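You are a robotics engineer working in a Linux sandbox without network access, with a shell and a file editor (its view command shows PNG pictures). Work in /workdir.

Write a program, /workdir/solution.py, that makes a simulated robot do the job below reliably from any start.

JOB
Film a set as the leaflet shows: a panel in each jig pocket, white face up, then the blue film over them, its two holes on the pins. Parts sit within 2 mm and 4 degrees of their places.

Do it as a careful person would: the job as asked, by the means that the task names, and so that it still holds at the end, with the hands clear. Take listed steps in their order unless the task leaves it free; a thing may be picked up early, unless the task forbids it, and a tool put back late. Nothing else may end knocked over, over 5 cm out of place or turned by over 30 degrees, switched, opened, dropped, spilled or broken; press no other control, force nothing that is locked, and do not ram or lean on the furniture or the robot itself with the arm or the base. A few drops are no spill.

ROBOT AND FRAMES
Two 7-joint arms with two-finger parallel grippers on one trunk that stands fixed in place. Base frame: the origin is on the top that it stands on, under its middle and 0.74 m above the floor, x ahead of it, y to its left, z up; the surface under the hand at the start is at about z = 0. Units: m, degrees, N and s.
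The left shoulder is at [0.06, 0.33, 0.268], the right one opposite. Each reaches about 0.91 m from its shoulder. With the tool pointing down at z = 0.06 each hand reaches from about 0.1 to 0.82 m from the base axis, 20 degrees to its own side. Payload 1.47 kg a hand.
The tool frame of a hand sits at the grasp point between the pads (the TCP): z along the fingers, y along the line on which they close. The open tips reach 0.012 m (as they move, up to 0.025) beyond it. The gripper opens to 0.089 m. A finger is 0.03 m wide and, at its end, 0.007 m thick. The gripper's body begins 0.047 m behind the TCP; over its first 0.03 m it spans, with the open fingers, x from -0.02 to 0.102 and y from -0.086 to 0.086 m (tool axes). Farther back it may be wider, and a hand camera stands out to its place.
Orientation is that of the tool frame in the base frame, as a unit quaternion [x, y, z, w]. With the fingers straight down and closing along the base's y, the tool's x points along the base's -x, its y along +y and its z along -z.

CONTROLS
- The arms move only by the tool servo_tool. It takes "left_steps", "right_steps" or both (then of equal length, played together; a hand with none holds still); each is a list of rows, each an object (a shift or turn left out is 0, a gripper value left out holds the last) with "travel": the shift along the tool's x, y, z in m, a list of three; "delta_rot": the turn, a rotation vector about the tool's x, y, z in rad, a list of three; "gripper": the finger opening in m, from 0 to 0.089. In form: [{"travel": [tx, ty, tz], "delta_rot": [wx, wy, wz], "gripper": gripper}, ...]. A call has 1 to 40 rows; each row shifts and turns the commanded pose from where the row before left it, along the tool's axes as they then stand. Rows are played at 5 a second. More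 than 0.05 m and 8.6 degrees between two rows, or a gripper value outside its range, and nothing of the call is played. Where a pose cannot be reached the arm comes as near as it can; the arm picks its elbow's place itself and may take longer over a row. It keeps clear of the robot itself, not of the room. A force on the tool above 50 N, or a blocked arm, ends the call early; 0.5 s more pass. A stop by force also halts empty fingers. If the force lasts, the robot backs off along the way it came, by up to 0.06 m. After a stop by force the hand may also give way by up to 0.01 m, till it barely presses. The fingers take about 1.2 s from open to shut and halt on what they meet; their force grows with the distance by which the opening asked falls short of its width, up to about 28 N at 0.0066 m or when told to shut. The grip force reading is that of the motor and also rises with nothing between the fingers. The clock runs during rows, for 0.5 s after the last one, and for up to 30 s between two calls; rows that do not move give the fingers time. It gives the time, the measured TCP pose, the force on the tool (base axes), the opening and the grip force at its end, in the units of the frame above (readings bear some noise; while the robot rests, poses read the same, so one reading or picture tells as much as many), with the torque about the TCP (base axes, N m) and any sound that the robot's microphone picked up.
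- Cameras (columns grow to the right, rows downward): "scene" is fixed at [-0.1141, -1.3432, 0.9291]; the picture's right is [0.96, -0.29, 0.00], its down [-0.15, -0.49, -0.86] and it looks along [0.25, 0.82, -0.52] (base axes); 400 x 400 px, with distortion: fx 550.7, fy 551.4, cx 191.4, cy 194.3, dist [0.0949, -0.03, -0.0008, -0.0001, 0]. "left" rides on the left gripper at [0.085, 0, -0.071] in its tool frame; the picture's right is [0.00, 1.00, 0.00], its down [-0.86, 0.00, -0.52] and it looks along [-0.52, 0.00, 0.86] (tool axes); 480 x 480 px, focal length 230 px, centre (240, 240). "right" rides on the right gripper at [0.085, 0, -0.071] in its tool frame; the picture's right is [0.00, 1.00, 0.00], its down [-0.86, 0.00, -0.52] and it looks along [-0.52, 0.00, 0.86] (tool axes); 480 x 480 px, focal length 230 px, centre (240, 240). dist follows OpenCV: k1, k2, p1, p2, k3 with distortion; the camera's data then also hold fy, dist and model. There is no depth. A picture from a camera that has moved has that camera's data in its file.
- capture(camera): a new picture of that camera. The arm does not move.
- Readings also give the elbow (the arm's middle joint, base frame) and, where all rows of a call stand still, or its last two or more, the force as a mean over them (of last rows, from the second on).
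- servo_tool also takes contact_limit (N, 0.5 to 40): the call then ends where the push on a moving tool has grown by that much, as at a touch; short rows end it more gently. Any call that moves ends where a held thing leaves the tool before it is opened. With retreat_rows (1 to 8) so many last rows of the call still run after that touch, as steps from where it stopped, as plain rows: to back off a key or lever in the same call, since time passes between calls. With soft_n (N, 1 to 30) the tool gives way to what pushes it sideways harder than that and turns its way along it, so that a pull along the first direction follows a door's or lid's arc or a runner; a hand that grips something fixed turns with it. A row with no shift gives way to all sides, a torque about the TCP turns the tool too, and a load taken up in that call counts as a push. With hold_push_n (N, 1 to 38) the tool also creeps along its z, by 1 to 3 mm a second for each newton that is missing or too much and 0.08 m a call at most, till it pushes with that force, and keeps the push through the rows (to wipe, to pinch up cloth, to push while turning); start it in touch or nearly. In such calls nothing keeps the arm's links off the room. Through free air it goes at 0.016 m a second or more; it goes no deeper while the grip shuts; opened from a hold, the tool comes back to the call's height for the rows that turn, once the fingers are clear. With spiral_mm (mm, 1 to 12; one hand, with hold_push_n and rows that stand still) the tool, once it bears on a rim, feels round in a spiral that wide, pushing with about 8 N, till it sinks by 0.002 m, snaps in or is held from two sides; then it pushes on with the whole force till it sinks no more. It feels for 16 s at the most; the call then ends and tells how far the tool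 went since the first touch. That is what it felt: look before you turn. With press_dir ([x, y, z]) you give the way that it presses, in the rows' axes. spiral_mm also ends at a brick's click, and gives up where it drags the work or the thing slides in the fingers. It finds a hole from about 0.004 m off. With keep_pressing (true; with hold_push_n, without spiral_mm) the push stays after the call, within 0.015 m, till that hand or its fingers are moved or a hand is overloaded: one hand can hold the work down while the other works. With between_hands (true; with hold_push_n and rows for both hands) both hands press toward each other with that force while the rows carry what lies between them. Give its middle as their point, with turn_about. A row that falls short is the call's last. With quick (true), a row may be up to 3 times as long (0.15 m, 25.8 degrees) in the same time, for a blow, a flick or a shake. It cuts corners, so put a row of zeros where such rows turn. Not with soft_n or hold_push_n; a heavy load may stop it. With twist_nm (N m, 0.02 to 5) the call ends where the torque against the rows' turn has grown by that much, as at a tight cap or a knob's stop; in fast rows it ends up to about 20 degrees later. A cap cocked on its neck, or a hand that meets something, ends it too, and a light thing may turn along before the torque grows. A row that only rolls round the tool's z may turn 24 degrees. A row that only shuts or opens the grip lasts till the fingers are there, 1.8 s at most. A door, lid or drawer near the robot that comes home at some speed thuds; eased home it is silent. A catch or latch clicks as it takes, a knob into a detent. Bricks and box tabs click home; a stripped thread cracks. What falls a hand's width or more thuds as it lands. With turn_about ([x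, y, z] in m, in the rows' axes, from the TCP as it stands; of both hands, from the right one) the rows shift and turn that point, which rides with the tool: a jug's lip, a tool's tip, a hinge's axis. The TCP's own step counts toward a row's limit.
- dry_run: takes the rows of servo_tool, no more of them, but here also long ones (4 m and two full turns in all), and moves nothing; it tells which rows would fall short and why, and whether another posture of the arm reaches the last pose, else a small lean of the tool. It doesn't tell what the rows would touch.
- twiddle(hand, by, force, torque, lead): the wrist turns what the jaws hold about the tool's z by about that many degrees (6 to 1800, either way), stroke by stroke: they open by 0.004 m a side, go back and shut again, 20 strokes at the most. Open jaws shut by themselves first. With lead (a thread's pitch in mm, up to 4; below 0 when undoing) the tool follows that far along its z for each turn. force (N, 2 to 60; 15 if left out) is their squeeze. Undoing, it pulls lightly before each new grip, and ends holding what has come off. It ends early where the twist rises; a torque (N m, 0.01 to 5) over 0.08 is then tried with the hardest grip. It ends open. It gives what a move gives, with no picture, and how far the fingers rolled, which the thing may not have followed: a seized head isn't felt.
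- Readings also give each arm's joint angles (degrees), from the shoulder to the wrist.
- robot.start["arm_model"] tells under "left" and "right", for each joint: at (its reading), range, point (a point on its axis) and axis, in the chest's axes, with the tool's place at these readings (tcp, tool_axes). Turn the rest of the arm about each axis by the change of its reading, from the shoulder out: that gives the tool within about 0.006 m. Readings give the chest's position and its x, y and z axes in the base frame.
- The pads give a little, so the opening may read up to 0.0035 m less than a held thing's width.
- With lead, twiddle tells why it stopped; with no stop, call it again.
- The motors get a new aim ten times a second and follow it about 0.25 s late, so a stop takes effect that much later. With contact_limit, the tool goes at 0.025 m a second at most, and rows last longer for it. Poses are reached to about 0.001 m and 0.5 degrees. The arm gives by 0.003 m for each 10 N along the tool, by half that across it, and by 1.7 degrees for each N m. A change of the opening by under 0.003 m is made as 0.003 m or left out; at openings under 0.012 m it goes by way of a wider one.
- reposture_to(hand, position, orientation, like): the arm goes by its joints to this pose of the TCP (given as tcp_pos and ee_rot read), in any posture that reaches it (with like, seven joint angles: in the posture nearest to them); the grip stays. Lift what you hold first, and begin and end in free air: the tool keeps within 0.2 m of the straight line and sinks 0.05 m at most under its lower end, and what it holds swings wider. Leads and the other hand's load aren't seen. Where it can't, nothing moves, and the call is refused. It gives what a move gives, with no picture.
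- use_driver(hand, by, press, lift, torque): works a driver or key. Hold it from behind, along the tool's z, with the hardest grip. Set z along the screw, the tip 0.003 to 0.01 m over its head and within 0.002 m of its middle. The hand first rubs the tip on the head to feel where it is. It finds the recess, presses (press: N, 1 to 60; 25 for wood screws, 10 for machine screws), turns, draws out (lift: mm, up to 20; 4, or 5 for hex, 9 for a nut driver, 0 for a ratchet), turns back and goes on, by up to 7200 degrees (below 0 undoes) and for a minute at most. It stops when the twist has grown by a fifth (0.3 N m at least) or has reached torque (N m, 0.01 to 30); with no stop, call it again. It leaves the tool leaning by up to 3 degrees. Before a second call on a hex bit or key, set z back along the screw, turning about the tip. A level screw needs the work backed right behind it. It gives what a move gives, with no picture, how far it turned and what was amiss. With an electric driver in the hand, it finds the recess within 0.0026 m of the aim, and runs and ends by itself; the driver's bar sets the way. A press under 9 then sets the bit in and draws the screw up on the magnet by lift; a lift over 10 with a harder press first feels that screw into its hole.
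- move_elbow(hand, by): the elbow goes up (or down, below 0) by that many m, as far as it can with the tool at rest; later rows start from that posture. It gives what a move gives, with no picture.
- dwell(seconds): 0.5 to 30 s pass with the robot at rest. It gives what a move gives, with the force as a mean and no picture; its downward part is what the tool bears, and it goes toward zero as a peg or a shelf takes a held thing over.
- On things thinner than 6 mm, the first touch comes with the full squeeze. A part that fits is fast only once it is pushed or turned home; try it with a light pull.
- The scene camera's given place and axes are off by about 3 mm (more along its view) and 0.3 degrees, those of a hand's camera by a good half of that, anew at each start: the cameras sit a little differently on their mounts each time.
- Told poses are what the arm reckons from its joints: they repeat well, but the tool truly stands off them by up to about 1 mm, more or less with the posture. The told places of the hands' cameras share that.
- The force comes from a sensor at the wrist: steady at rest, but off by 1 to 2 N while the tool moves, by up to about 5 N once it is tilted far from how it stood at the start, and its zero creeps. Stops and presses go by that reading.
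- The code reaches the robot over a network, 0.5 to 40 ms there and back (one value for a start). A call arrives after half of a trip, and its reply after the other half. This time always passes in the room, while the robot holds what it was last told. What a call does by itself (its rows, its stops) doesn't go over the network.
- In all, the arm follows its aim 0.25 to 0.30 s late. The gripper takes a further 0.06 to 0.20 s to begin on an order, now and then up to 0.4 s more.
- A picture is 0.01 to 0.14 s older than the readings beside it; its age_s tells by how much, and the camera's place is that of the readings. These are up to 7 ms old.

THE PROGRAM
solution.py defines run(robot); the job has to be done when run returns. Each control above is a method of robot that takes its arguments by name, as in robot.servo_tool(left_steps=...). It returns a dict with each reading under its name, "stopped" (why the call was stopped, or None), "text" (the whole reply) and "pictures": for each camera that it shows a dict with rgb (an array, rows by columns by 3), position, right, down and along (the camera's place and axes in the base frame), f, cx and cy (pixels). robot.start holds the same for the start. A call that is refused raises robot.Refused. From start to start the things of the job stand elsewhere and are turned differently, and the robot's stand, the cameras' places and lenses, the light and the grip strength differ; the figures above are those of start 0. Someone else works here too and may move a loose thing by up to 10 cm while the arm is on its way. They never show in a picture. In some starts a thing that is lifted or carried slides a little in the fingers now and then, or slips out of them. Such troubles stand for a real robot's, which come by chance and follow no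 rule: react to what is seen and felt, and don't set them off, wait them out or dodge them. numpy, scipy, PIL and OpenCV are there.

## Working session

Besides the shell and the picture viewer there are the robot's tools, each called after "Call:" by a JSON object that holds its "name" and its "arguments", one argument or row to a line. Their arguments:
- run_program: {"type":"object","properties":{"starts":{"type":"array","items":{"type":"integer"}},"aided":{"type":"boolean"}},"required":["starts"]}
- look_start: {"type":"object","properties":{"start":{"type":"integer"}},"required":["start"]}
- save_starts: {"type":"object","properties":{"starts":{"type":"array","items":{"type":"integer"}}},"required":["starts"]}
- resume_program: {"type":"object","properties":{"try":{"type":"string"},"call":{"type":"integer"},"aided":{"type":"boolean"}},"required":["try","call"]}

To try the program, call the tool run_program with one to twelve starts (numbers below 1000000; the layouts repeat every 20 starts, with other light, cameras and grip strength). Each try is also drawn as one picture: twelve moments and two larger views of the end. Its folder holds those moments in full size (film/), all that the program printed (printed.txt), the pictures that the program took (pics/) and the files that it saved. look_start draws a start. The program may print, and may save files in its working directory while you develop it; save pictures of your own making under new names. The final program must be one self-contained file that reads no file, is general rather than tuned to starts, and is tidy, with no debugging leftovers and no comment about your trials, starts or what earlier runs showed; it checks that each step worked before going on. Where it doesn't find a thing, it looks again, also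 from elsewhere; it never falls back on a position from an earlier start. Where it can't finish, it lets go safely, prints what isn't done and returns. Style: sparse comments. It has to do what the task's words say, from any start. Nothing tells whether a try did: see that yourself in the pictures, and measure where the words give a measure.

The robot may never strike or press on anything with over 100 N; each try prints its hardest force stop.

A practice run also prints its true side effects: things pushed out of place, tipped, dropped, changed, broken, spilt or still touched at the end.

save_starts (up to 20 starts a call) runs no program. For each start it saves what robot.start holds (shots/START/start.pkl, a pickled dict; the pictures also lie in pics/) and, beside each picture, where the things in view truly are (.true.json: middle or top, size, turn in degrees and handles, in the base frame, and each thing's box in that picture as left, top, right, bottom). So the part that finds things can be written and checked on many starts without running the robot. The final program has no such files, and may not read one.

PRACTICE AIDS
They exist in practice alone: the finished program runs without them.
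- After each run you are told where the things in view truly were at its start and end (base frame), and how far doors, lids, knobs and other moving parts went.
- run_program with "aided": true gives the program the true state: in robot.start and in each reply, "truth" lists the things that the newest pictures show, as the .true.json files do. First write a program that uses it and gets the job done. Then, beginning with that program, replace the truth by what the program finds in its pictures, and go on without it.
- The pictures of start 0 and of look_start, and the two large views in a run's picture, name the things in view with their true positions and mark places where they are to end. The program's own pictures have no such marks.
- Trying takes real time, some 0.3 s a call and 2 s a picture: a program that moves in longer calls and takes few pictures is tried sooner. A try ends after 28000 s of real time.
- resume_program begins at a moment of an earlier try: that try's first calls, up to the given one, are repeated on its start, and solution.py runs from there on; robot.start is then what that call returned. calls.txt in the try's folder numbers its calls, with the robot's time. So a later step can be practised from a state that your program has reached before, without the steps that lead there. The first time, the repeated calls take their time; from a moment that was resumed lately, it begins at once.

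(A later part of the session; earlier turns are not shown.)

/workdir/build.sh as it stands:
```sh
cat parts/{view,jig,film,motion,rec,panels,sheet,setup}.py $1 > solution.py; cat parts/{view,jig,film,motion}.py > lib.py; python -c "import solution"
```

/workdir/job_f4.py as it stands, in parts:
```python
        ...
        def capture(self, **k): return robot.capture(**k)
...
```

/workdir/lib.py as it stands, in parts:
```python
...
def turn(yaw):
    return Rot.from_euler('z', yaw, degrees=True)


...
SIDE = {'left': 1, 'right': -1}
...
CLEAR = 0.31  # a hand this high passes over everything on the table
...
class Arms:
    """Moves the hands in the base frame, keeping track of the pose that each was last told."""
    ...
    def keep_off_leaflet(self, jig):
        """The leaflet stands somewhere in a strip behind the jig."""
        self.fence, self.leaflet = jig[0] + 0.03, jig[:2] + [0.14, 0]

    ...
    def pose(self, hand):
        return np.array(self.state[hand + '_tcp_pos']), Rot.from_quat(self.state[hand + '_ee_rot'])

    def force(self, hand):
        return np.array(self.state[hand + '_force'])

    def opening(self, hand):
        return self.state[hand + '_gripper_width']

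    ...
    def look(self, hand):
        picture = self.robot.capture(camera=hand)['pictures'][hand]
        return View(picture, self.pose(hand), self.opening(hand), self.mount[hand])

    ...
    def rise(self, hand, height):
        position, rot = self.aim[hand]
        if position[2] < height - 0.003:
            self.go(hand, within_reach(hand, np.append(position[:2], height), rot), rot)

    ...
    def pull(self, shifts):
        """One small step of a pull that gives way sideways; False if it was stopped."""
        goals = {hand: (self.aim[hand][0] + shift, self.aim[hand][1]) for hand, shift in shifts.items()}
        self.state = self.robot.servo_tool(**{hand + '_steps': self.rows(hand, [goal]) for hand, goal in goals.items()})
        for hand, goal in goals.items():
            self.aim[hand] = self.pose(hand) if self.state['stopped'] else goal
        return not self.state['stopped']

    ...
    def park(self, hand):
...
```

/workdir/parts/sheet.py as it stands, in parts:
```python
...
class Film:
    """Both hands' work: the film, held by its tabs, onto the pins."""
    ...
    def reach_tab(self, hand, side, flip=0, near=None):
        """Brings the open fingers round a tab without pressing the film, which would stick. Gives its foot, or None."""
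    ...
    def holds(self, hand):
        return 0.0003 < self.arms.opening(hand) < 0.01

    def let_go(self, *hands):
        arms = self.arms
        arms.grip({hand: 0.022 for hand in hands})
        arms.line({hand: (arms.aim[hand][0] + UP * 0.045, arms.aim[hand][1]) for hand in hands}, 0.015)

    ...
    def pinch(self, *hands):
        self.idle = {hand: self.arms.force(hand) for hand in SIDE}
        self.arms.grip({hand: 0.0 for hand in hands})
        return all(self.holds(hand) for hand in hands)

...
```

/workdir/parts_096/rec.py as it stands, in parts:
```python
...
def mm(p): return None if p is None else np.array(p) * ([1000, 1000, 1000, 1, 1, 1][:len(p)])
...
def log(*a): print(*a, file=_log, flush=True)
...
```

Call:
{"name": "run_program", "arguments": {
  "starts": [61,63,67,69,70,71,74,76,77,99]
}}

```text
start 61: the program ran to its end; ended at 375 s after 312 calls; force stops 0; side effects: none; picture: runs/104_start61/film.png
truly, at the start (base frame, m): framed light panel middle [0.424, 0.295, 0.014], turned -95.0 degrees; framed light panel middle [0.417, 0.199, 0.014], turned -90.0 degrees; framed light panel middle [0.349, 0.303, 0.014], turned -92.0 degrees; framed light panel middle [0.351, 0.198, 0.014], turned -93.0 degrees; framed light panel middle [0.284, 0.298, 0.014], turned -86.0 degrees; framed light panel middle [0.282, 0.197, 0.014], turned -90.0 degrees; blue tabbed film middle [0.216, -0.538, 0.013], turned 99.0 degrees; filming leaflet middle [0.592, -0.114, 0.133], turned -97.0 degrees
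truly, at the end (base frame, m): blue tabbed film middle [0.35, -0.02, 0.028], turned -90.0 degrees
  ring (array([ 2.37, -5.89,  9.07]), array([ 0.47,  0.05, -0.  ]))
  ring (array([1.02, 3.74, 5.7 ]), array([-0.2,  0.1, -0. ]))
Done: six panels are seated and the film lies on both pins.

start 63: the program ran to its end; ended at 540 s after 461 calls; force stops 0; side effects: none; picture: runs/104_start63/film.png
truly, at the start (base frame, m): framed light panel middle [0.419, 0.151, 0.014], turned -90.0 degrees; framed light panel middle [0.419, 0.049, 0.014], turned -90.0 degrees; framed light panel middle [0.344, 0.147, 0.014], turned -91.0 degrees; framed light panel middle [0.35, 0.046, 0.014], turned -91.0 degrees; framed light panel middle [0.283, 0.152, 0.014], turned -88.0 degrees; framed light panel middle [0.278, 0.057, 0.014], turned -95.0 degrees; blue tabbed film middle [0.153, -0.578, 0.013], turned 125.0 degrees; filming leaflet middle [0.61, -0.172, 0.133], turned -91.0 degrees
truly, at the end (base frame, m): blue tabbed film middle [0.35, -0.17, 0.028], turned -90.0 degrees
  [short] left [353.97 200.52 229.  ] 28.7 0.5 stopped in row 5 (right hand): the held thing left the tool; the commanded pose is now the [4.8, -28.7, 17.5, 147.3, 9.4, 61.0, -164.9]
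  [short] right [352.49  -4.98 229.  ] 28.6 0.4 stopped in row 5 (right hand): the held thing left the tool; the commanded pose is now the [-2.2, -6.9, 48.9, 126.7, 5.9, 57.8, -136.0]
  touched [351.14 -15.28   9.03  -0.41]
  ring (array([ 2.21, -3.11,  4.91]), array([ 1.19,  0.07, -0.  ]))
Done: six panels are seated and the film lies on both pins.

start 67: the program ran to its end; ended at 373 s after 312 calls; force stops 0; side effects: none; picture: runs/104_start67/film.png
truly, at the start (base frame, m): framed light panel middle [0.423, 0.449, 0.014], turned -89.0 degrees; framed light panel middle [0.414, 0.356, 0.014], turned -87.0 degrees; framed light panel middle [0.349, 0.452, 0.014], turned -92.0 degrees; framed light panel middle [0.35, 0.346, 0.014], turned -91.0 degrees; framed light panel middle [0.283, 0.452, 0.014], turned -88.0 degrees; framed light panel middle [0.279, 0.351, 0.014], turned -93.0 degrees; blue tabbed film middle [0.595, -0.35, 0.013], turned 155.0 degrees; filming leaflet middle [0.616, 0.171, 0.133], turned -92.0 degrees
truly, at the end (base frame, m): blue tabbed film middle [0.35, 0.129, 0.028], turned -90.0 degrees
  [short] right [ 322.   -212.08  109.  ] 174.5 0.4 stopped in row 3 (right hand): the held thing left the tool; the commanded pose is now the [-1.1, -27.9, 39.2, 137.4, 18.6, 66.1, 26.7]
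  [short] left [350.06  84.48  42.54] 1.3 0.2 stopped in row 1 (left hand): the held thing left the tool; the commanded pose is now the  [16.4, 2.1, 22.7, 153.5, 51.9, 18.5, -99.7]
  LOST
  ring (array([ 1.28, -3.12,  4.19]), array([ 0.45, -0.51,  0.  ]))
Done: six panels are seated and the film lies on both pins.

start 69: the program ran to its end; ended at 370 s after 305 calls; force stops 0; side effects: none; picture: runs/104_start69/film.png
truly, at the start (base frame, m): framed light panel middle [0.359, 0.245, 0.014], turned -92.0 degrees; framed light panel middle [0.367, 0.149, 0.014], turned -90.0 degrees; framed light panel middle [0.299, 0.252, 0.014], turned -92.0 degrees; framed light panel middle [0.296, 0.153, 0.014], turned -87.0 degrees; framed light panel middle [0.228, 0.252, 0.014], turned -92.0 degrees; framed light panel middle [0.232, 0.147, 0.014], turned -90.0 degrees; blue tabbed film middle [0.554, -0.449, 0.013], turned -154.0 degrees; filming leaflet middle [0.575, -0.023, 0.133], turned -92.0 degrees; pink contact strip middle [0.32, 0.98, 0.01], turned -90.0 degrees
truly, at the end (base frame, m): blue tabbed film middle [0.3, -0.069, 0.028], turned -90.0 degrees
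  ring (array([ 1.46, -3.14,  5.2 ]), array([0.37, 0.16, 0.  ]))
  ring (array([1.47, 3.55, 5.01]), array([0.41, 0.39, 0.  ]))
Done: six panels are seated and the film lies on both pins.

start 70: the program ran to its end; ended at 371 s after 307 calls; force stops 0; side effects: none; picture: runs/104_start70/film.png
truly, at the start (base frame, m): framed light panel middle [0.369, 0.201, 0.014], turned -90.0 degrees; framed light panel middle [0.364, 0.105, 0.014], turned -83.0 degrees; framed light panel middle [0.292, 0.2, 0.014], turned -90.0 degrees; framed light panel middle [0.305, 0.102, 0.014], turned -86.0 degrees; framed light panel middle [0.228, 0.203, 0.014], turned -89.0 degrees; framed light panel middle [0.246, 0.106, 0.014], turned -92.0 degrees; blue tabbed film middle [0.03, -0.561, 0.013], turned -135.0 degrees; filming leaflet middle [0.533, -0.071, 0.133], turned -95.0 degrees
truly, at the end (base frame, m): blue tabbed film middle [0.3, -0.12, 0.028], turned -90.0 degrees
  ring (array([ 0.96, -2.55,  3.94]), array([ 0.04, -0.04,  0.  ]))
  ring (array([0.81, 2.88, 5.65]), array([-0.49, -0.7 ,  0.  ]))
Done: six panels are seated and the film lies on both pins.

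start 71: the program ran to its end; ended at 415 s after 325 calls; force stops 0; side effects: none; picture: runs/104_start71/film.png
truly, at the start (base frame, m): framed light panel middle [0.419, 0.351, 0.014], turned -90.0 degrees; framed light panel middle [0.415, 0.253, 0.014], turned -94.0 degrees; framed light panel middle [0.349, 0.352, 0.014], turned -92.0 degrees; framed light panel middle [0.35, 0.246, 0.014], turned -91.0 degrees; framed light panel middle [0.277, 0.343, 0.014], turned -84.0 degrees; framed light panel middle [0.282, 0.247, 0.014], turned -90.0 degrees; blue tabbed film middle [0.56, -0.441, 0.013], turned -44.0 degrees; filming leaflet middle [0.573, 0.04, 0.133], turned -91.0 degrees
truly, at the end (base frame, m): blue tabbed film middle [0.35, 0.03, 0.028], turned -90.0 degrees
  ring (array([ 2.61, -6.47, 10.61]), array([ 0.62, -0.03, -0.  ]))
  ring (array([1.25, 4.29, 6.42]), array([ 0.06,  0.2 , -0.  ]))
Done: six panels are seated and the film lies on both pins.

start 74: the program ran to its end; ended at 355 s after 293 calls; force stops 0; side effects: none; picture: runs/104_start74/film.png
truly, at the start (base frame, m): framed light panel middle [0.319, 0.295, 0.014], turned -86.0 degrees; framed light panel middle [0.317, 0.199, 0.014], turned -90.0 degrees; framed light panel middle [0.253, 0.296, 0.014], turned -91.0 degrees; framed light panel middle [0.255, 0.199, 0.014], turned -86.0 degrees; framed light panel middle [0.19, 0.298, 0.014], turned -90.0 degrees; framed light panel middle [0.185, 0.196, 0.014], turned -91.0 degrees; blue tabbed film middle [0.409, -0.361, 0.016], turned -7.0 degrees; filming leaflet middle [0.487, 0.015, 0.133], turned -91.0 degrees
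truly, at the end (base frame, m): blue tabbed film middle [0.25, -0.02, 0.028], turned -90.0 degrees
  ring (array([ 1.05, -0.99,  1.55]), array([ 0.71, -0.  , -0.  ]))
  ring (array([1.3 , 1.83, 3.66]), array([ 0.5 , -0.48, -0.  ]))
Done: six panels are seated and the film lies on both pins.

start 76: the program ran to its end; ended at 408 s after 355 calls; force stops 0; side effects: none; picture: runs/104_start76/film.png
truly, at the start (base frame, m): framed light panel middle [0.428, 0.351, 0.014], turned -88.0 degrees; framed light panel middle [0.417, 0.249, 0.014], turned -90.0 degrees; framed light panel middle [0.361, 0.348, 0.014], turned -99.0 degrees; framed light panel middle [0.35, 0.246, 0.014], turned -91.0 degrees; framed light panel middle [0.276, 0.349, 0.014], turned -81.0 degrees; framed light panel middle [0.293, 0.248, 0.014], turned -85.0 degrees; blue tabbed film middle [0.436, -0.498, 0.013], turned -160.0 degrees; filming leaflet middle [0.606, -0.019, 0.133], turned -88.0 degrees
truly, at the end (base frame, m): blue tabbed film middle [0.35, 0.03, 0.028], turned -90.0 degrees
  [short] left [ 376.34 -125.22  330.5 ] 4.6 0.5  [28.4, 18.3, 34.0, 80.5, -10.2, 84.7, -130.5]
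  ring (array([ 1.15, -4.2 ,  5.64]), array([-0.05, -0.63, -0.  ]))
  ring (array([1.05, 2.43, 5.74]), array([-0.16, -1.23, -0.  ]))
Done: six panels are seated and the film lies on both pins.

start 77: the program ran to its end; ended at 690 s after 526 calls; force stops 0; side effects: none; picture: runs/104_start77/film.png
truly, at the start (base frame, m): framed light panel middle [0.36, 0.196, 0.014], turned -85.0 degrees; framed light panel middle [0.373, 0.1, 0.014], turned -87.0 degrees; framed light panel middle [0.299, 0.202, 0.014], turned -92.0 degrees; framed light panel middle [0.3, 0.096, 0.014], turned -91.0 degrees; framed light panel middle [0.239, 0.198, 0.014], turned -92.0 degrees; framed light panel middle [0.233, 0.101, 0.014], turned -90.0 degrees; blue tabbed film middle [0.021, -0.545, 0.013], turned 133.0 degrees; filming leaflet middle [0.551, -0.078, 0.133], turned -85.0 degrees
truly, at the end (base frame, m): blue tabbed film middle [0.3, -0.12, 0.028], turned -90.0 degrees
  [short] right [299.62 107.78 219.13] 709.8 109.3 stopped in row 8 (right hand): the held thing left the tool; the commanded pose is now the [-48.3, -39.7, -16.1, 151.3, -11.3, 67.4, -127.1]
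  [short] left [299.74 -17.07 229.  ] 59.8 0.2 stopped in row 11 (right hand): the held thing left the tool; the commanded pose is now th [-97.9, 20.9, 151.0, 135.0, -11.0, 64.1, -120.4]
  [short] right [ 299.57 -222.57  229.  ] 58.8 0.5 stopped in row 11 (right hand): the held thing left the tool; the commanded pose is now th [10.7, -38.6, 20.2, 148.4, 13.6, 68.8, -158.0]
  [short] left [299.74 -17.07 109.  ] 1.3 0.5 stopped in row 7 (right hand): the held thing left the tool; the commanded pose is now the [-86.9, -1.6, 142.1, 136.9, 1.3, 41.7, -125.3]
Done: six panels are seated and the film lies on both pins.

start 99: the program ran to its end; ended at 503 s after 415 calls; force stops 0; side effects: none; picture: runs/104_start99/film.png
truly, at the start (base frame, m): framed light panel middle [0.328, 0.243, 0.014], turned -88.0 degrees; framed light panel middle [0.317, 0.149, 0.014], turned -90.0 degrees; framed light panel middle [0.249, 0.252, 0.014], turned -92.0 degrees; framed light panel middle [0.261, 0.154, 0.014], turned -93.0 degrees; framed light panel middle [0.186, 0.246, 0.014], turned -93.0 degrees; framed light panel middle [0.176, 0.148, 0.014], turned -82.0 degrees; blue tabbed film middle [-0.013, -0.539, 0.013], turned -34.0 degrees; filming leaflet middle [0.488, -0.019, 0.133], turned -86.0 degrees
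truly, at the end (base frame, m): blue tabbed film middle [0.25, -0.069, 0.028], turned -90.0 degrees
  [short] left [194.66 -29.04  64.87] 61.4 0.4 stopped in row 7 (left hand): the held thing left the tool; the commanded pose is now the  [-69.2, -27.5, 137.9, 121.2, 2.8, 75.4, 153.8]
  LOST
  [short] right [278.6  221.67 218.44] 850.5 115.3 stopped in row 14 (right hand): the held thing left the tool; the commanded pose is now th [-104.3, -39.4, 21.3, 150.3, 14.5, 68.0, -16.6]
  [short] right [278.6  221.67 218.98] 707.2 178.8 stopped in row 22 (right hand): the held thing left the tool; the commanded pose is now th [-73.4, -48.2, 31.8, 151.9, 24.2, 73.3, -47.7]
Done: six panels are seated and the film lies on both pins.
```

```bash
cd /workdir && for d in runs/104_*; do echo "== $d"; grep -E "^  plans|^  laid|^film" $d/log.txt | grep -B1 -A1 "laid" | cut -c1-110 | head -9; done
```

```text
== runs/104_start61
  plans [(0.8, 1, 0, [352.0, -270.0, 10.0, -12.0])]
  laid 0.0007 [-1.6 -4.2  0.2] [ -2.84 -12.08  34.  ]
film 0.86 [ 348. -286.    5.  -14.] [ 349.59 -283.57    6.93  -12.36]
== runs/104_start63
  plans [(4.5, 1, 0, [350.0, 101.0, 10.0, -0.0])]
  laid 0.0007 [ 0.  -0.4  2.4] [ 0.17 -4.06 34.  ]
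film 0.85 [354.44  96.76   5.    -2.  ] [353.17  98.44  19.02  -0.53]
  laid 0.0007 [-0.4 -0.9  4.6] [ 1.27 -6.46 36.8 ]
film 0.85 [350.44  92.76   5.     2.  ] [350.15  94.71  15.57   0.09]
  laid 0.0007 [-0.2  0.1  1.2] [-1.13 -4.06 33.1 ]
film 0.85 [354.44 100.76   5.    -2.  ] [351.86  99.25  18.91  -0.37]
== runs/104_start67
  plans [(0.4, -1, 180, [322.0, -140.0, 10.0, 0.0])]
  laid 0.0 [0.  0.1 0. ] [  0.7 162.  217.5]
film 0.92 [ 314.7 -112.     5.    -2. ] [ 313.8  -110.4    10.74   -1.99]
== runs/104_start69
  plans [(4.1, -1, 180, [322.0, -320.0, 10.0, -12.0])]
  laid 0.0008 [ 0.9  4.1 -0.1] [ 2.44  8.48 34.1 ]
film 0.88 [ 326. -312.    5.  -10.] [ 325.32 -312.72   10.64  -11.83]
== runs/104_start70
  plans [(4.6, -1, 0, [300.0, 150.0, 10.0, 0.0])]
  laid 0.0008 [-0.5  2.5  1.6] [-0.81 10.42 33.8 ]
film 0.81 [300.34 157.97   5.    -2.  ] [300.8  157.4   14.72  -0.2 ]
== runs/104_start71
  plans [(0.4, -1, 0, [354.0, -242.0, 10.0, -12.0])]
  laid 0.0009 [-0.2  3.1 -0.3] [ 3.24  9.78 33.  ]
film 0.88 [ 362. -230.    5.  -14.] [ 360.27 -231.1     9.53  -12.2 ]
== runs/104_start74
  plans [(9.0, 1, 180, [270.0, -270.0, 10.0, 12.0])]
  laid 0.0007 [ 0.4 -0.8 -0.2] [  2.04 -10.88  32.8 ]
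film 0.87 [ 270. -278.    5.   10.] [ 270.57 -278.1    12.31   11.73]
== runs/104_start76
  plans [(0.4, -1, 0, [350.0, -240.0, 10.0, -12.0])]
  laid 0.0008 [-0.8  0.6  3.2] [ 2.54 12.38 33.7 ]
film 0.84 [ 354. -228.    5.  -14.] [ 355.31 -227.6    11.85  -12.73]
== runs/104_start77
  plans [(4.6, 1, 0, [300.0, 150.0, 10.0, -0.0])]
  laid 0.0 [ 0.1 -0.2  0.7] [-129.85 -846.28  208.9 ]
film 0.88 [ 145.9 -606.1    5.    62. ] [ 144.84 -605.77    1.87 -117.63]
  plans [(4.6, 1, 0, [300.0, 150.0, 10.0, -0.0])]
  laid 0.0008 [ 0.3 -2.7  0.6] [  0.35 -10.18  34.  ]
film 0.81 [303.66 142.18   5.    -2.  ] [301.27 143.49  15.32   0.43]
  laid 0.0012 [-3.6 -1.9  9.4] [ 0.55 -9.58 39.2 ]
film 0.83 [319.66 142.18   5.     2.  ] [319.26 143.29  13.64   0.07]
  laid 0.0008 [ 0.6 -1.4  4.1] [ 0.25 -6.58 35.7 ]
== runs/104_start99
  plans [(7.2, -1, 0, [270.0, 180.0, 10.0, -12.0])]
  laid 0.0 [-0.3 -0.4  0. ] [-136.41 -688.73  208.6 ]
film 0.88 [ 103.7 -604.3    5.   -90. ] [ 105.63 -602.91    2.79   90.84]
  plans [(7.2, -1, 0, [270.0, 180.0, 10.0, -12.0])]
  laid 0.0 [-0.3 -0.2 -0.4] [  33.69 -561.93  208.3 ]
film 0.9 [ 281.8 -509.5    5.   -18. ] [ 283.59 -510.03    6.57  161.2 ]
  plans [(8.1, 1, 0, [270.0, 180.0, 10.0, -12.0])]
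  laid 0.0008 [ 0.3 -1.9  4. ] [ 0.23 -4.51 34.9 ]
film 0.8 [273.89 180.17   5.   -10.  ] [272.62 180.35  14.69 -11.59]
```

View /workdir/runs/097_start100/film.png

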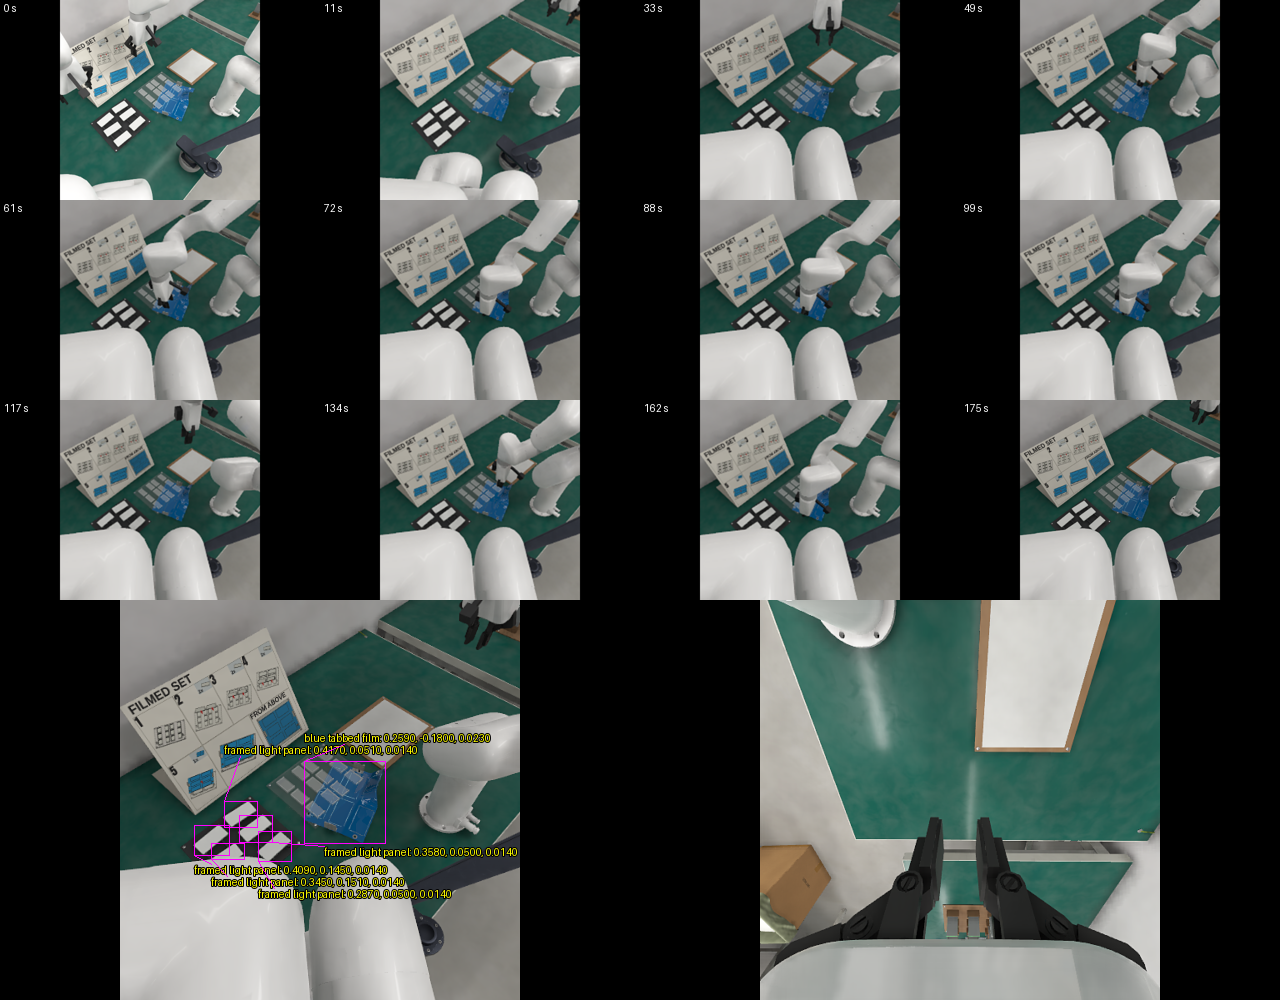

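```bash
cd /workdir && cat runs/097_start100/printed.txt; ls runs | grep -E "start(0|20|40|60|80|100)$"; cat shots/0/*scene*.true.json shots/0/pics/*scene*.true.json 2>/dev/null | python -c "
import sys,json
t=json.load(sys.stdin)
t=t['things'] if isinstance(t,dict) and 'things' in t else t
for x in t:
    print(x)
" | cut -c1-300
```

```text
Not done: the panels are not all seated and the film is not on the pins (the film could not be laid out beside the jig).
011_start20
019_start0
021_start0
053_start0
054_start0
055_start0
060_start60
062_start80
097_start100
{'name': 'framed light panel', 'centre': [0.409, 0.145, 0.014], 'size': [0.077, 0.038, 0.003], 'yaw': -87.0, 'tilt': 0, 'foot_top_z': [0.012, 0.015], 'box': [203, 180, 222, 193]}
{'name': 'framed light panel', 'centre': [0.417, 0.051, 0.014], 'size': [0.077, 0.038, 0.003], 'yaw': -95.0, 'tilt': 0, 'foot_top_z': [0.012, 0.015], 'box': [216, 193, 233, 208]}
{'name': 'framed light panel', 'centre': [0.345, 0.151, 0.014], 'size': [0.077, 0.038, 0.003], 'yaw': -95.0, 'tilt': 0, 'foot_top_z': [0.012, 0.015], 'box': [186, 183, 201, 196]}
{'name': 'framed light panel', 'centre': [0.358, 0.05, 0.014], 'size': [0.077, 0.038, 0.003], 'yaw': -92.0, 'tilt': 0, 'foot_top_z': [0.012, 0.015], 'box': [198, 197, 216, 211]}
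{'name': 'framed light panel', 'centre': [0.276, 0.148, 0.014], 'size': [0.077, 0.038, 0.003], 'yaw': -92.0, 'tilt': 0, 'foot_top_z': [0.012, 0.015], 'box': [165, 186, 182, 199]}
{'name': 'framed light panel', 'centre': [0.287, 0.05, 0.014], 'size': [0.077, 0.038, 0.003], 'yaw': -88.0, 'tilt': 0, 'foot_top_z': [0.012, 0.015], 'box': [176, 200, 195, 214]}
{'name': 'blue tabbed film', 'centre': [0.259, -0.183, 0.022], 'size': [0.212, 0.16, 0.026], 'yaw': -69.0, 'tilt': 0, 'foot_top_z': [0.0, 0.045], 'box': [157, 227, 246, 283]}
{'name': 'filming leaflet', 'centre': [0.603, -0.077, 0.133], 'size': [0.42, 0.193, 0.265], 'yaw': -88.0, 'tilt': 0, 'foot_top_z': [0.0, 0.265], 'box': [239, 107, 366, 263]}
```

```bash
cd /workdir && ls runs/097_start100/pics | grep png | grep -v scene | head -80 | tr '\n' ' '; echo; cat sheet_of.py; for r in 054_start0 055_start0 062_start80; do echo == $r; cut -c1-150 runs/$r/log.txt | head -60; done
```

```text
000_left.png 000_right.png 010_left.png 015_right.png 018_right.png 020_right.png 025_right.png 028_right.png 039_right.png 044_right.png 046_right.png 066_right.png 071_right.png 074_right.png 094_right.png 100_right.png 102_right.png 115_right.png 119_right.png 122_right.png 
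import cv2, glob, sys, numpy as np
run, lo, hi = sys.argv[1], int(sys.argv[2]), int(sys.argv[3])
cols, size = (int(sys.argv[4]), int(sys.argv[5])) if len(sys.argv) > 4 else (6, 320)
fs=[f for f in sorted(glob.glob(f'runs/{run}/pics/*.png')) if lo <= int(f.split('/')[-1][:3]) <= hi]
ims=[]
for f in fs:
    im=cv2.resize(cv2.imread(f),(size,size)); cv2.putText(im,f.split('/')[-1][:-4],(4,18),0,.6,(0,255,255),2); ims.append(im)
while len(ims)%cols: ims.append(0*ims[0])
cv2.imwrite('v/a.png',np.vstack([np.hstack(ims[i:i+cols]) for i in range(0,len(ims),cols)]))
== 054_start0
first
   push 3 [ 2. -3. -0.] [ 13.4   2.4 -25.5] [0.04, -0.21, 0.1] 0.0012 None
   dwell [  9.   -0.7 -15.5] [ 2. -3.  3.]
   dwell [ 7.4 -2.9 -8.2] [ 2. -3.  5.]
  [short] right [218.2 -82.8  35.6] 5.1 0.3  [17.7, -11.9, 45.0, 164.1, 19.7, 25.2, -157.2]
   push 19 [ 19. -49.  20.] [ 0.  -0.2  0.2] [0.02, 0.01, 0.0] 0.04 None
after pry in
   push 3 [ 1. -3. -0.] [ 13.5   2.6 -24.9] [0.09, -0.16, 0.1] 0.0012 None
  [short] right [218.2 -82.8  35.6] 8.9 0.6  [20.5, -13.0, 41.9, 164.1, 19.7, 26.3, -156.9]
   push 19 [-20.  56.  27.] [-0.1 -0.4  0.2] [0.07, -0.01, 0.01] 0.04 None
after pry out
   push 9 [-0. -1. 20.] [-0.2 -0.3  0. ] [0.04, -0.02, -0.01] 0.026 None
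   push 7 [ 1. -4. -0.] [ 3.6 -7.6  3.1] [-0.04, -0.02, -0.72] 0.0068 None
  [short] right [218.2 -82.8  35.6] 4.1 1.8  [22.6, -10.1, 39.0, 164.2, 16.7, 24.0, -156.9]
after twist
   push 3 [ 2. -3.  0.] [ 16.9  -5.3 -21.3] [-0.06, -0.3, -0.27] 0.0012 None
  [short] right [218.2 -82.8  35.6] 10.6 1.2  [24.1, -12.2, 38.3, 164.0, 18.4, 26.0, -157.0]
   push 7 [ 0. -1.  8.] [ 15.4 -17.    0.4] [-0.26, -0.31, 0.56] 0.0072 None
  [short] right [218.2 -82.8  35.6] 8.1 1.1  [24.1, -9.7, 37.9, 164.1, 17.2, 23.8, -154.8]
after twist
   push 0 [ 1. -3.  0.] [ 19.1 -21.9  -3.2] [-0.29, -0.37, 0.31] 0.0012 None
  [short] right [218.2 -82.8  35.6] 11.3 1.0  [24.6, -9.8, 37.8, 163.8, 17.1, 23.9, -154.4]
   push 0 [ 1. -2.  2.] [ 22.  -30.3   5. ] [-0.52, -0.32, 0.33] 0.0012 None
   push 7 [-4. -4. -0.] [  4.  -35.5  19.7] [-0.62, 0.11, 0.02] 0.0012 None
   push 0 [-4. -4. -0.] [  5.6 -31.6   7. ] [-0.49, -0.04, 0.04] 0.0012 None
  [short] right [218.2 -82.8  35.6] 16.0 2.2  [82.0, -9.1, -25.7, 164.0, -7.9, 22.2, -138.3]
after roll
   push 6 [ 6. -1. 17.] [-1.7 -2.1  0.2] [-0.02, 0.12, 0.07] 0.0008 stopped in row 1 (right hand): the held thing left the tool; the commanded pose is
   push 5 [ 1. -3. -1.] [  8.9   0.  -12.4] [0.01, 0.07, 0.2] 0.0012 None
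   push 7 [ 6. -1.  2.] [ 15.6  -1.8 -15.6] [0.23, -0.64, 0.2] 0.0012 None
   push 0 [ 6. -1.  2.] [ 17.2   0.8 -22.9] [0.22, -0.57, 0.2] 0.0012 None
  [short] right [218.2 -82.8  35.6] 8.8 0.9  [80.3, -10.8, -24.5, 164.6, -8.5, 26.0, -137.2]
after roll
   push 4 [-4. -5.  5.] [ 13.7  -2.7 -24.8] [0.01, -0.14, 0.05] 0.0012 None
  [short] right [218.2 -82.8  35.6] 12.2 0.7  [79.6, -11.3, -23.9, 164.4, -9.4, 25.3, -136.5]
== 055_start0
   push 9 [-6. -5.  2.] [33.5  0.2 -8.5] [-0.04, -0.57, 0.04] 0.0012 None
  [short] right [218.2 -82.8  35.6] 12.4 1.8  [16.6, -11.8, 47.1, 164.5, 22.5, 26.6, -158.7]
after slide
   push 3 [-10.  -7.  -2.] [ 18.3  -3.4 -23.9] [-0.09, -0.12, -0.06] 0.0012 None
  [short] right [218.2 -82.8  35.6] 10.0 0.6  [16.9, -13.2, 46.2, 163.6, 22.0, 27.0, -159.3]
   push 13 [ 10. -24.  15.] [-18.   32.2 -11.2] [0.41, 0.15, -0.11] 0.046 None
after pry in
   push 3 [ 1. -3.  0.] [ 13.4   2.1 -25. ] [0.06, -0.22, 0.11] 0.0012 None
  [short] right [218.2 -82.8  35.6] 8.5 0.6  [18.0, -13.0, 44.4, 163.6, 20.5, 27.5, -157.9]
   push 9 [-8. 20. 15.] [ 22.4 -33.7   4.5] [-0.7, -0.43, 0.3] 0.0476 None
after pry out
   push 3 [ 1. -3.  0.] [ 15.3  -2.8 -23.4] [-0.06, -0.2, 0.04] 0.0012 None
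  [short] right [218.2 -82.8  35.6] 9.4 0.3  [19.5, -12.8, 42.8, 163.8, 20.5, 26.8, -157.9]
== 062_start80
  [view] v000_left_find_jig t=15
jig 0.55369186 [ 350. -168.    0.    0.]
  [view] v001_right_locate t=24
film 0.41 [ 264. -264.    5.  -90.] None
  [view] v002_right_locate t=28
film 0.19 [ 264. -316.    5.  -90.] None
  [view] v003_right_locate t=33
film 0.8 [ 258. -184.    5.   22.] [ 258.25 -181.81    4.88   21.17]
  strain 2.198299409376883 True
  plans [(4.5, 1, 0, [350.0, 102.0, 10.0, 0.0])]
  plans [(0.4, 1, 0, [350.0, -438.0, 10.0, 12.0])]
  [view] v004_right_reach_tab t=39
  end right [220.17 -83.62   5.2   21.27] [220.71 -83.74   5.03  21.27] False
  [view] v005_right_reach_tab t=41
  end right [220.31 -83.86   5.17  21.27] [220.78 -83.97   5.07  21.27] True
    peel [(34, [2.0, -4.0, 1.0])]
    peel [(34, [5.0, 4.0, -14.0])]
    peel [(34, [5.0, 6.0, -24.0])]
    peel [(37, [3.0, 3.0, -25.0])]
    peel [(40, [-3.0, 2.0, -26.0])]
    peel [(44, [-2.0, -2.0, -26.0])]
    peel [(49, [-2.0, -0.0, -26.0])]
    peel [(54, [-4.0, 3.0, -26.0])]
  [view] v006_right_locate t=61
film 0.76 [ 258.25 -181.81    5.     22.  ] [ 258.57 -181.99    6.2    21.42]
  strain 2.1979442035138534 True
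  plans [(5.0, -1, 0, [350.0, 102.0, 10.0, 0.0])]
  plans [(0.5, -1, 0, [350.0, -438.0, 10.0, 0.0])]
  [view] v007_right_reach_tab t=67
  end right [ 296.71 -282.46    5.76   21.65] [ 296.36 -282.11    5.77   21.65] False
  [view] v008_right_reach_tab t=68
  end right [ 297.87 -281.42    3.83   22.41] [ 296.35 -282.11    5.77   22.41] True
  touched [ 296.35 -282.11   14.33   22.41]
    peel [(44, [-6.0, 27.0, 2.0])]
    peel [(44, [2.0, 4.0, -11.0])]
    peel [(44, [7.0, 2.0, -24.0])]
    peel [(44, [8.0, 1.0, -34.0])]
    peel [(52, [4.0, -22.0, -11.0])]
  [view] v009_right_locate t=90
film 0.76 [ 258.57 -181.99    5.     22.  ] [ 258.72 -181.85    6.45   21.4 ]
  strain 2.1820399219454876 True
  plans [(14.5, 1, 0, [350.0, 102.0, 10.0, 0.0])]
  plans [(10.4, 1, 0, [350.0, -438.0, 10.0, 12.0])]
  [view] v010_right_reach_tab t=96
  end right [220.16 -83.6    4.79  21.18] [220.   -84.25   6.32  21.18] False
  [view] v011_right_reach_tab t=97
  end right [219.82 -83.95   4.81  21.18] [220.45 -84.1    4.87  21.18] True
    peel [(34, [2.0, 4.0, -12.0])]
    peel [(34, [5.0, 4.0, -20.0])]
    peel [(36, [2.0, 4.0, -25.0])]
    peel [(39, [1.0, 3.0, -25.0])]
    peel [(44, [-2.0, -2.0, -26.0])]
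    peel [(49, [-3.0, -1.0, -25.0])]
    peel [(53, [-2.0, 1.0, -26.0])]
  [view] v012_right_locate t=116
film 0.75 [ 258.72 -181.85    5.     22.  ] [ 258.61 -182.03    6.38   21.43]
  strain 2.199322952709294 True
  plans [(15.0, -1, 0, [350.0, 102.0, 10.0, 0.0])]
  plans [(10.5, -1, 0, [350.0, -438.0, 10.0, 0.0])]
  [view] v013_right_reach_tab t=122
```

```bash
cd /workdir && python sheet_of.py 097_start100 18 74 4 480
```

```text
(no output)
```

View /workdir/v/a.png

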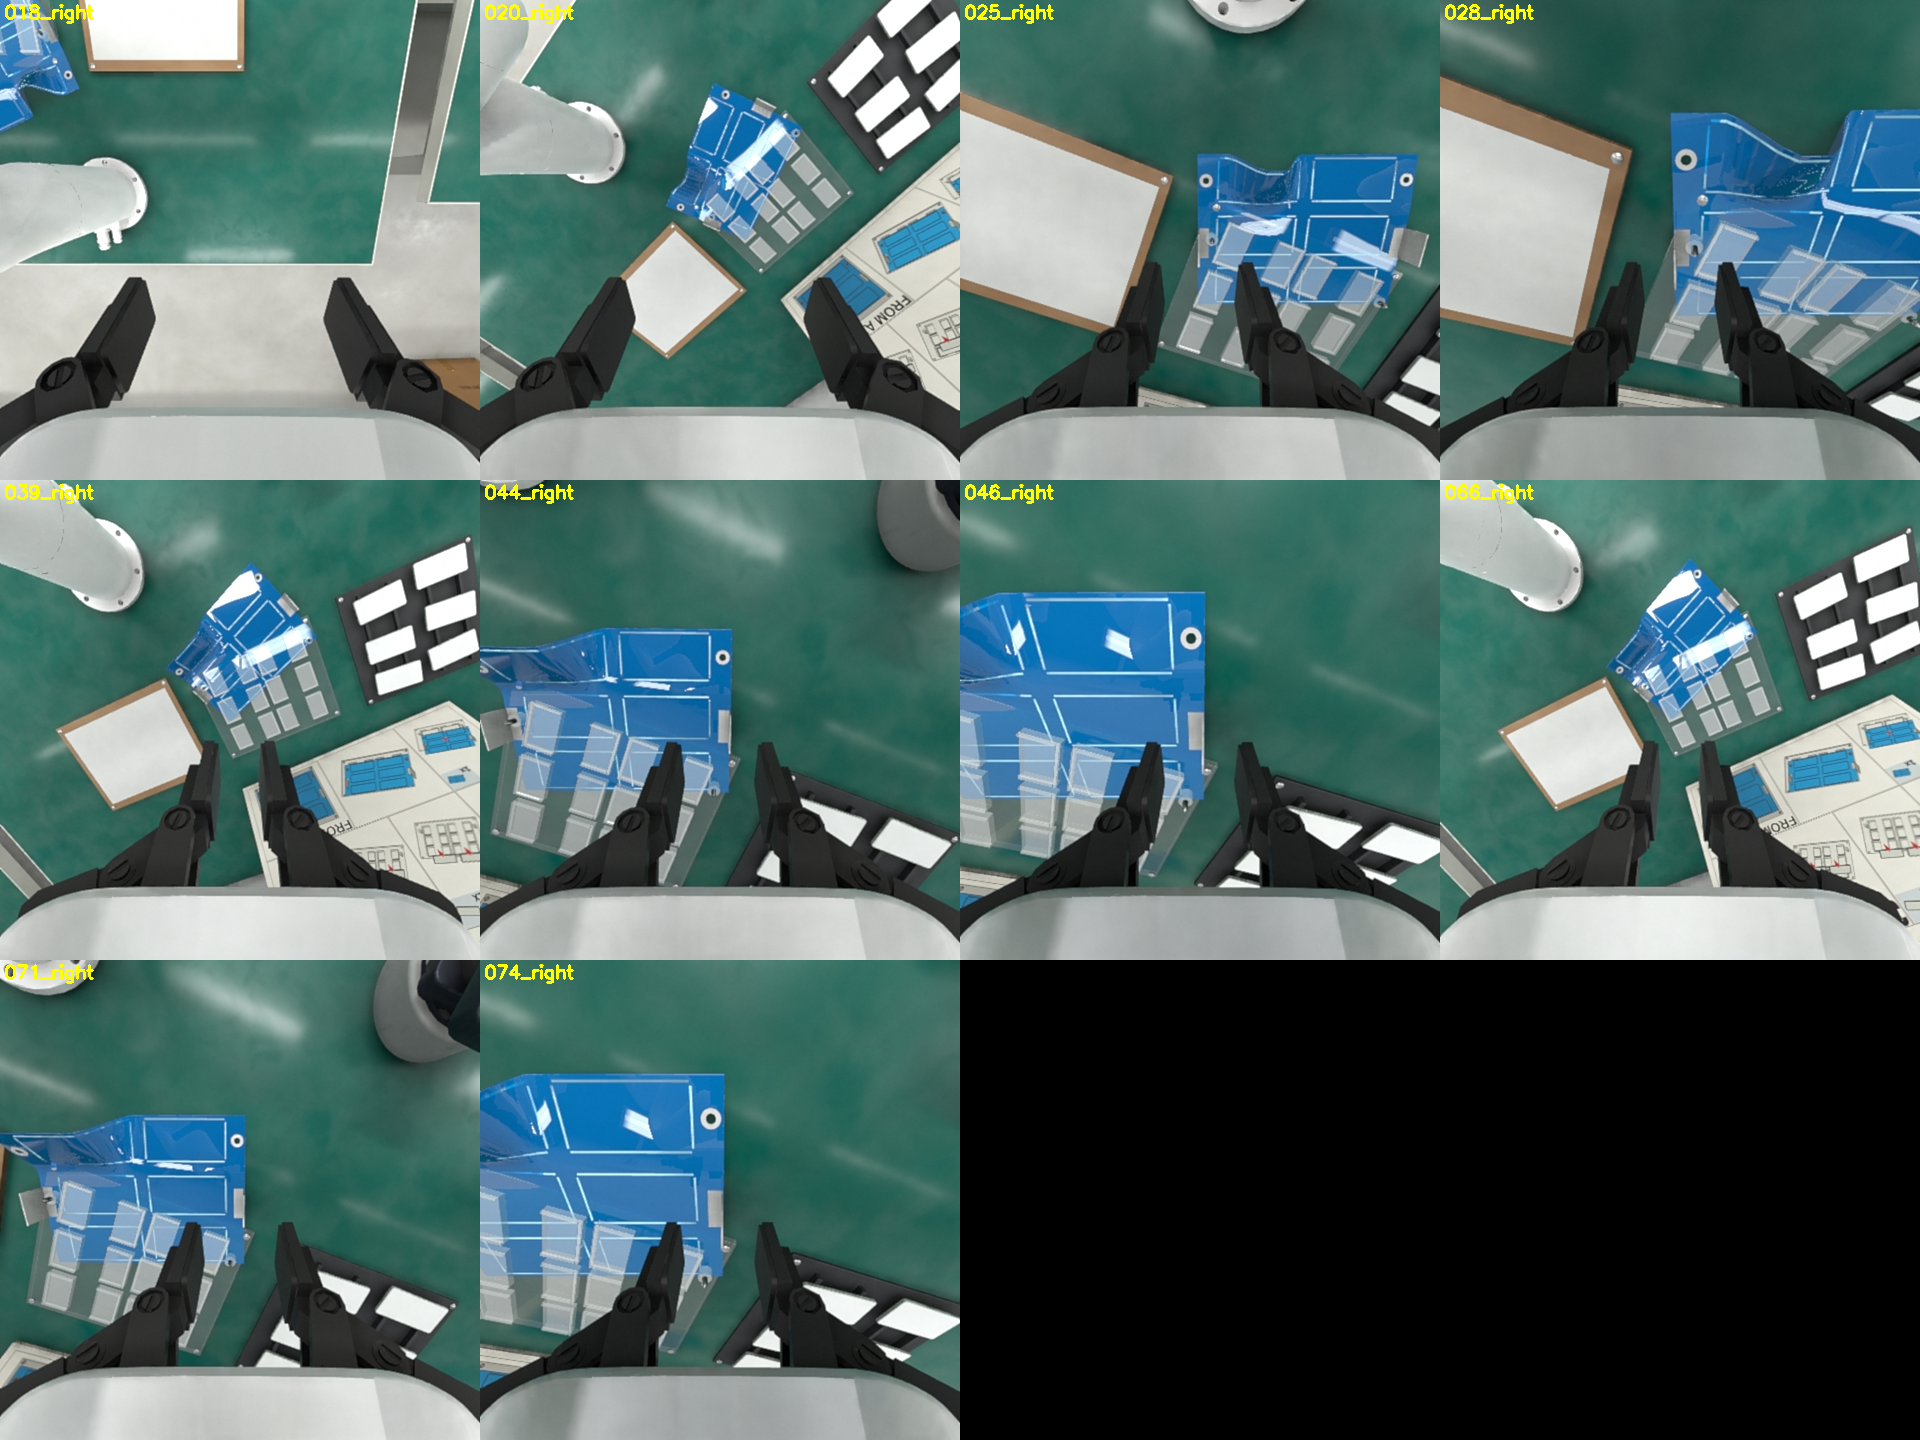

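```bash
cd /workdir && cat > job_m1.py <<'E'


def truth(robot, label):
    r = robot.capture(camera='scene')
    t = r.get('truth')
    t = t['things'] if isinstance(t, dict) and 'things' in t else t
    log('   ', label, [(np.array(x['centre']) * 1000).round().tolist() + [x['yaw']] for x in t if 'film' in x['name'] and 'leaf' not in x['name']])


def run(robot):
    arms = Arms(robot)
    for hand in SIDE:
        arms.rise(hand, CLEAR + 0.02)
    for hand in SIDE:
        arms.park(hand)
    jig = np.array([0.35, -0.17, 0, 0])
    arms.keep_off_leaflet(jig)
    film = Film(arms, jig)
    film.pose = np.array([0.2585, -0.182, 0.005, 21.3])
    for hand, side in SIDE.items():
        log(hand, mm(film.reach_tab(hand, side, near=-150)))
    log(film.pinch(*SIDE))
    truth(robot, 'start')
    way = turn(21.3).apply([-1, 0, 0])
    for i in range(30):
        shifts = {hand: way * 0.0015 * (np.linalg.norm(arms.force(hand)) < 30) for hand in SIDE}
        ok = arms.pull(shifts)
        log(i, ok, [(mm(arms.pose(h)[0]).round().tolist(), arms.force(h).round().tolist(), arms.opening(h)) for h in SIDE])
        if i % 5 == 4:
            truth(robot, i)
        if not all(film.holds(h) for h in SIDE):
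            break
    arms.look('left'); arms.look('right')
    film.let_go(*SIDE)
E
bash build.sh job_m1.py
```

```text
(no output)
```

Call:
{"name": "run_program", "arguments": {
  "starts": [0],
  "aided": true
}}

```text
start 0: the program ran to its end; ended at 48 s after 31 calls; force stops 0; side effects: none; picture: runs/105_start0/film.png
truly, at the start (base frame, m): framed light panel middle [0.409, 0.145, 0.014], turned -87.0 degrees; framed light panel middle [0.417, 0.051, 0.014], turned -95.0 degrees; framed light panel middle [0.345, 0.151, 0.014], turned -95.0 degrees; framed light panel middle [0.358, 0.05, 0.014], turned -92.0 degrees; framed light panel middle [0.276, 0.148, 0.014], turned -92.0 degrees; framed light panel middle [0.287, 0.05, 0.014], turned -88.0 degrees; blue tabbed film middle [0.259, -0.183, 0.022], turned -69.0 degrees; filming leaflet middle [0.603, -0.077, 0.133], turned -88.0 degrees
truly, at the end (base frame, m): framed light panel middle [0.409, 0.145, 0.014], turned -87.0 degrees; framed light panel middle [0.417, 0.051, 0.014], turned -95.0 degrees; framed light panel middle [0.345, 0.151, 0.014], turned -95.0 degrees; framed light panel middle [0.358, 0.05, 0.014], turned -92.0 degrees; framed light panel middle [0.276, 0.148, 0.014], turned -92.0 degrees; framed light panel middle [0.287, 0.05, 0.014], turned -88.0 degrees; blue tabbed film middle [0.259, -0.18, 0.023], turned -69.0 degrees; filming leaflet middle [0.603, -0.077, 0.133], turned -88.0 degrees
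  touched [ 294.78 -281.38   14.53   21.68]
```

```bash
cd /workdir && cut -c1-200 runs/105_start0/log.txt
```

```text
  [view] v000_left_reach_tab t=19
  end left [221.9  -83.19   1.13  20.98] [221.19 -83.84   5.29  20.98] False
  [view] v001_left_reach_tab t=20
  end left [222.36 -83.32   1.93  21.03] [221.28 -84.08   5.29  21.03] True
left [221.28 -84.08   5.29  21.03]
  [view] v002_right_reach_tab t=32
  end right [ 295.78 -281.38    3.9    21.56] [ 295.54 -280.77    4.58   21.56] False
  [view] v003_right_reach_tab t=33
  end right [ 297.64 -280.13    2.48   21.68] [ 294.78 -281.38    7.51   21.68] True
  touched [ 294.78 -281.38   14.53   21.68]
right [ 294.78 -281.38   14.53   21.68]
False
    start [[259.0, -180.0, 23.0, -69.0]]
0 True [([222.0, -85.0, 34.0], [2.0, -2.0, 0.0], 0.0008), ([292.0, -275.0, 44.0], [-1.0, 22.0, -1.0], 0.016)]
  [view] v004_left_run t=44
  [view] v005_right_run t=44
```

```bash
cd /workdir && python clean.py && cp solution.py final_c.py && cp -r parts parts_105 && wc solution.py && diff final_b.py final_c.py; grep -nE "log\(|both\(|pickle|open\(|truth" solution.py
```

```text
unused {'_', '__init__', 'run'}
1318 lines; []
leftovers []
 1317  7959 65833 solution.py
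1026c1026
<         start, end = end_of(goal, -0.35 * side)[:3], end_of(goal, side)[:3]
---
>         start, end = end_of(goal, -0.4 * side)[:3], end_of(goal, side)[:3]
1030c1030,1031
<             arms.go(hand, np.append(start[:2], CARRY + TAB_GRIP), down(yaw), 0.015)
---
>             beyond = np.append(end_of(goal, -0.75 * side)[:2], CARRY + TAB_GRIP + 0.03)  # clear of the tray's ribs
>             arms.go(hand, within_reach(hand, beyond, down(yaw)), down(yaw), 0.012)
193:    brightness = np.log(view.rgb[:, :, 2].astype(np.float32) + 20)
280:    even = np.abs(np.diff(np.log(middle + 1))).max() < 0.3
382:    image = view.sample(np.log(view.grey + 20), grid.points)
909:    def strain_of_both(self, film):
929:            options.append((laying + uneven + for_both * self.strain_of_both(goal), goal))
1058:            top = min(tops, key=lambda top: self.strain_of_both(top) + 20 * np.linalg.norm((top - start)[:2]))
1225:            if self.strain_of_both(self.pose) < (8 if self.tried else 6) and not on_jig:
```

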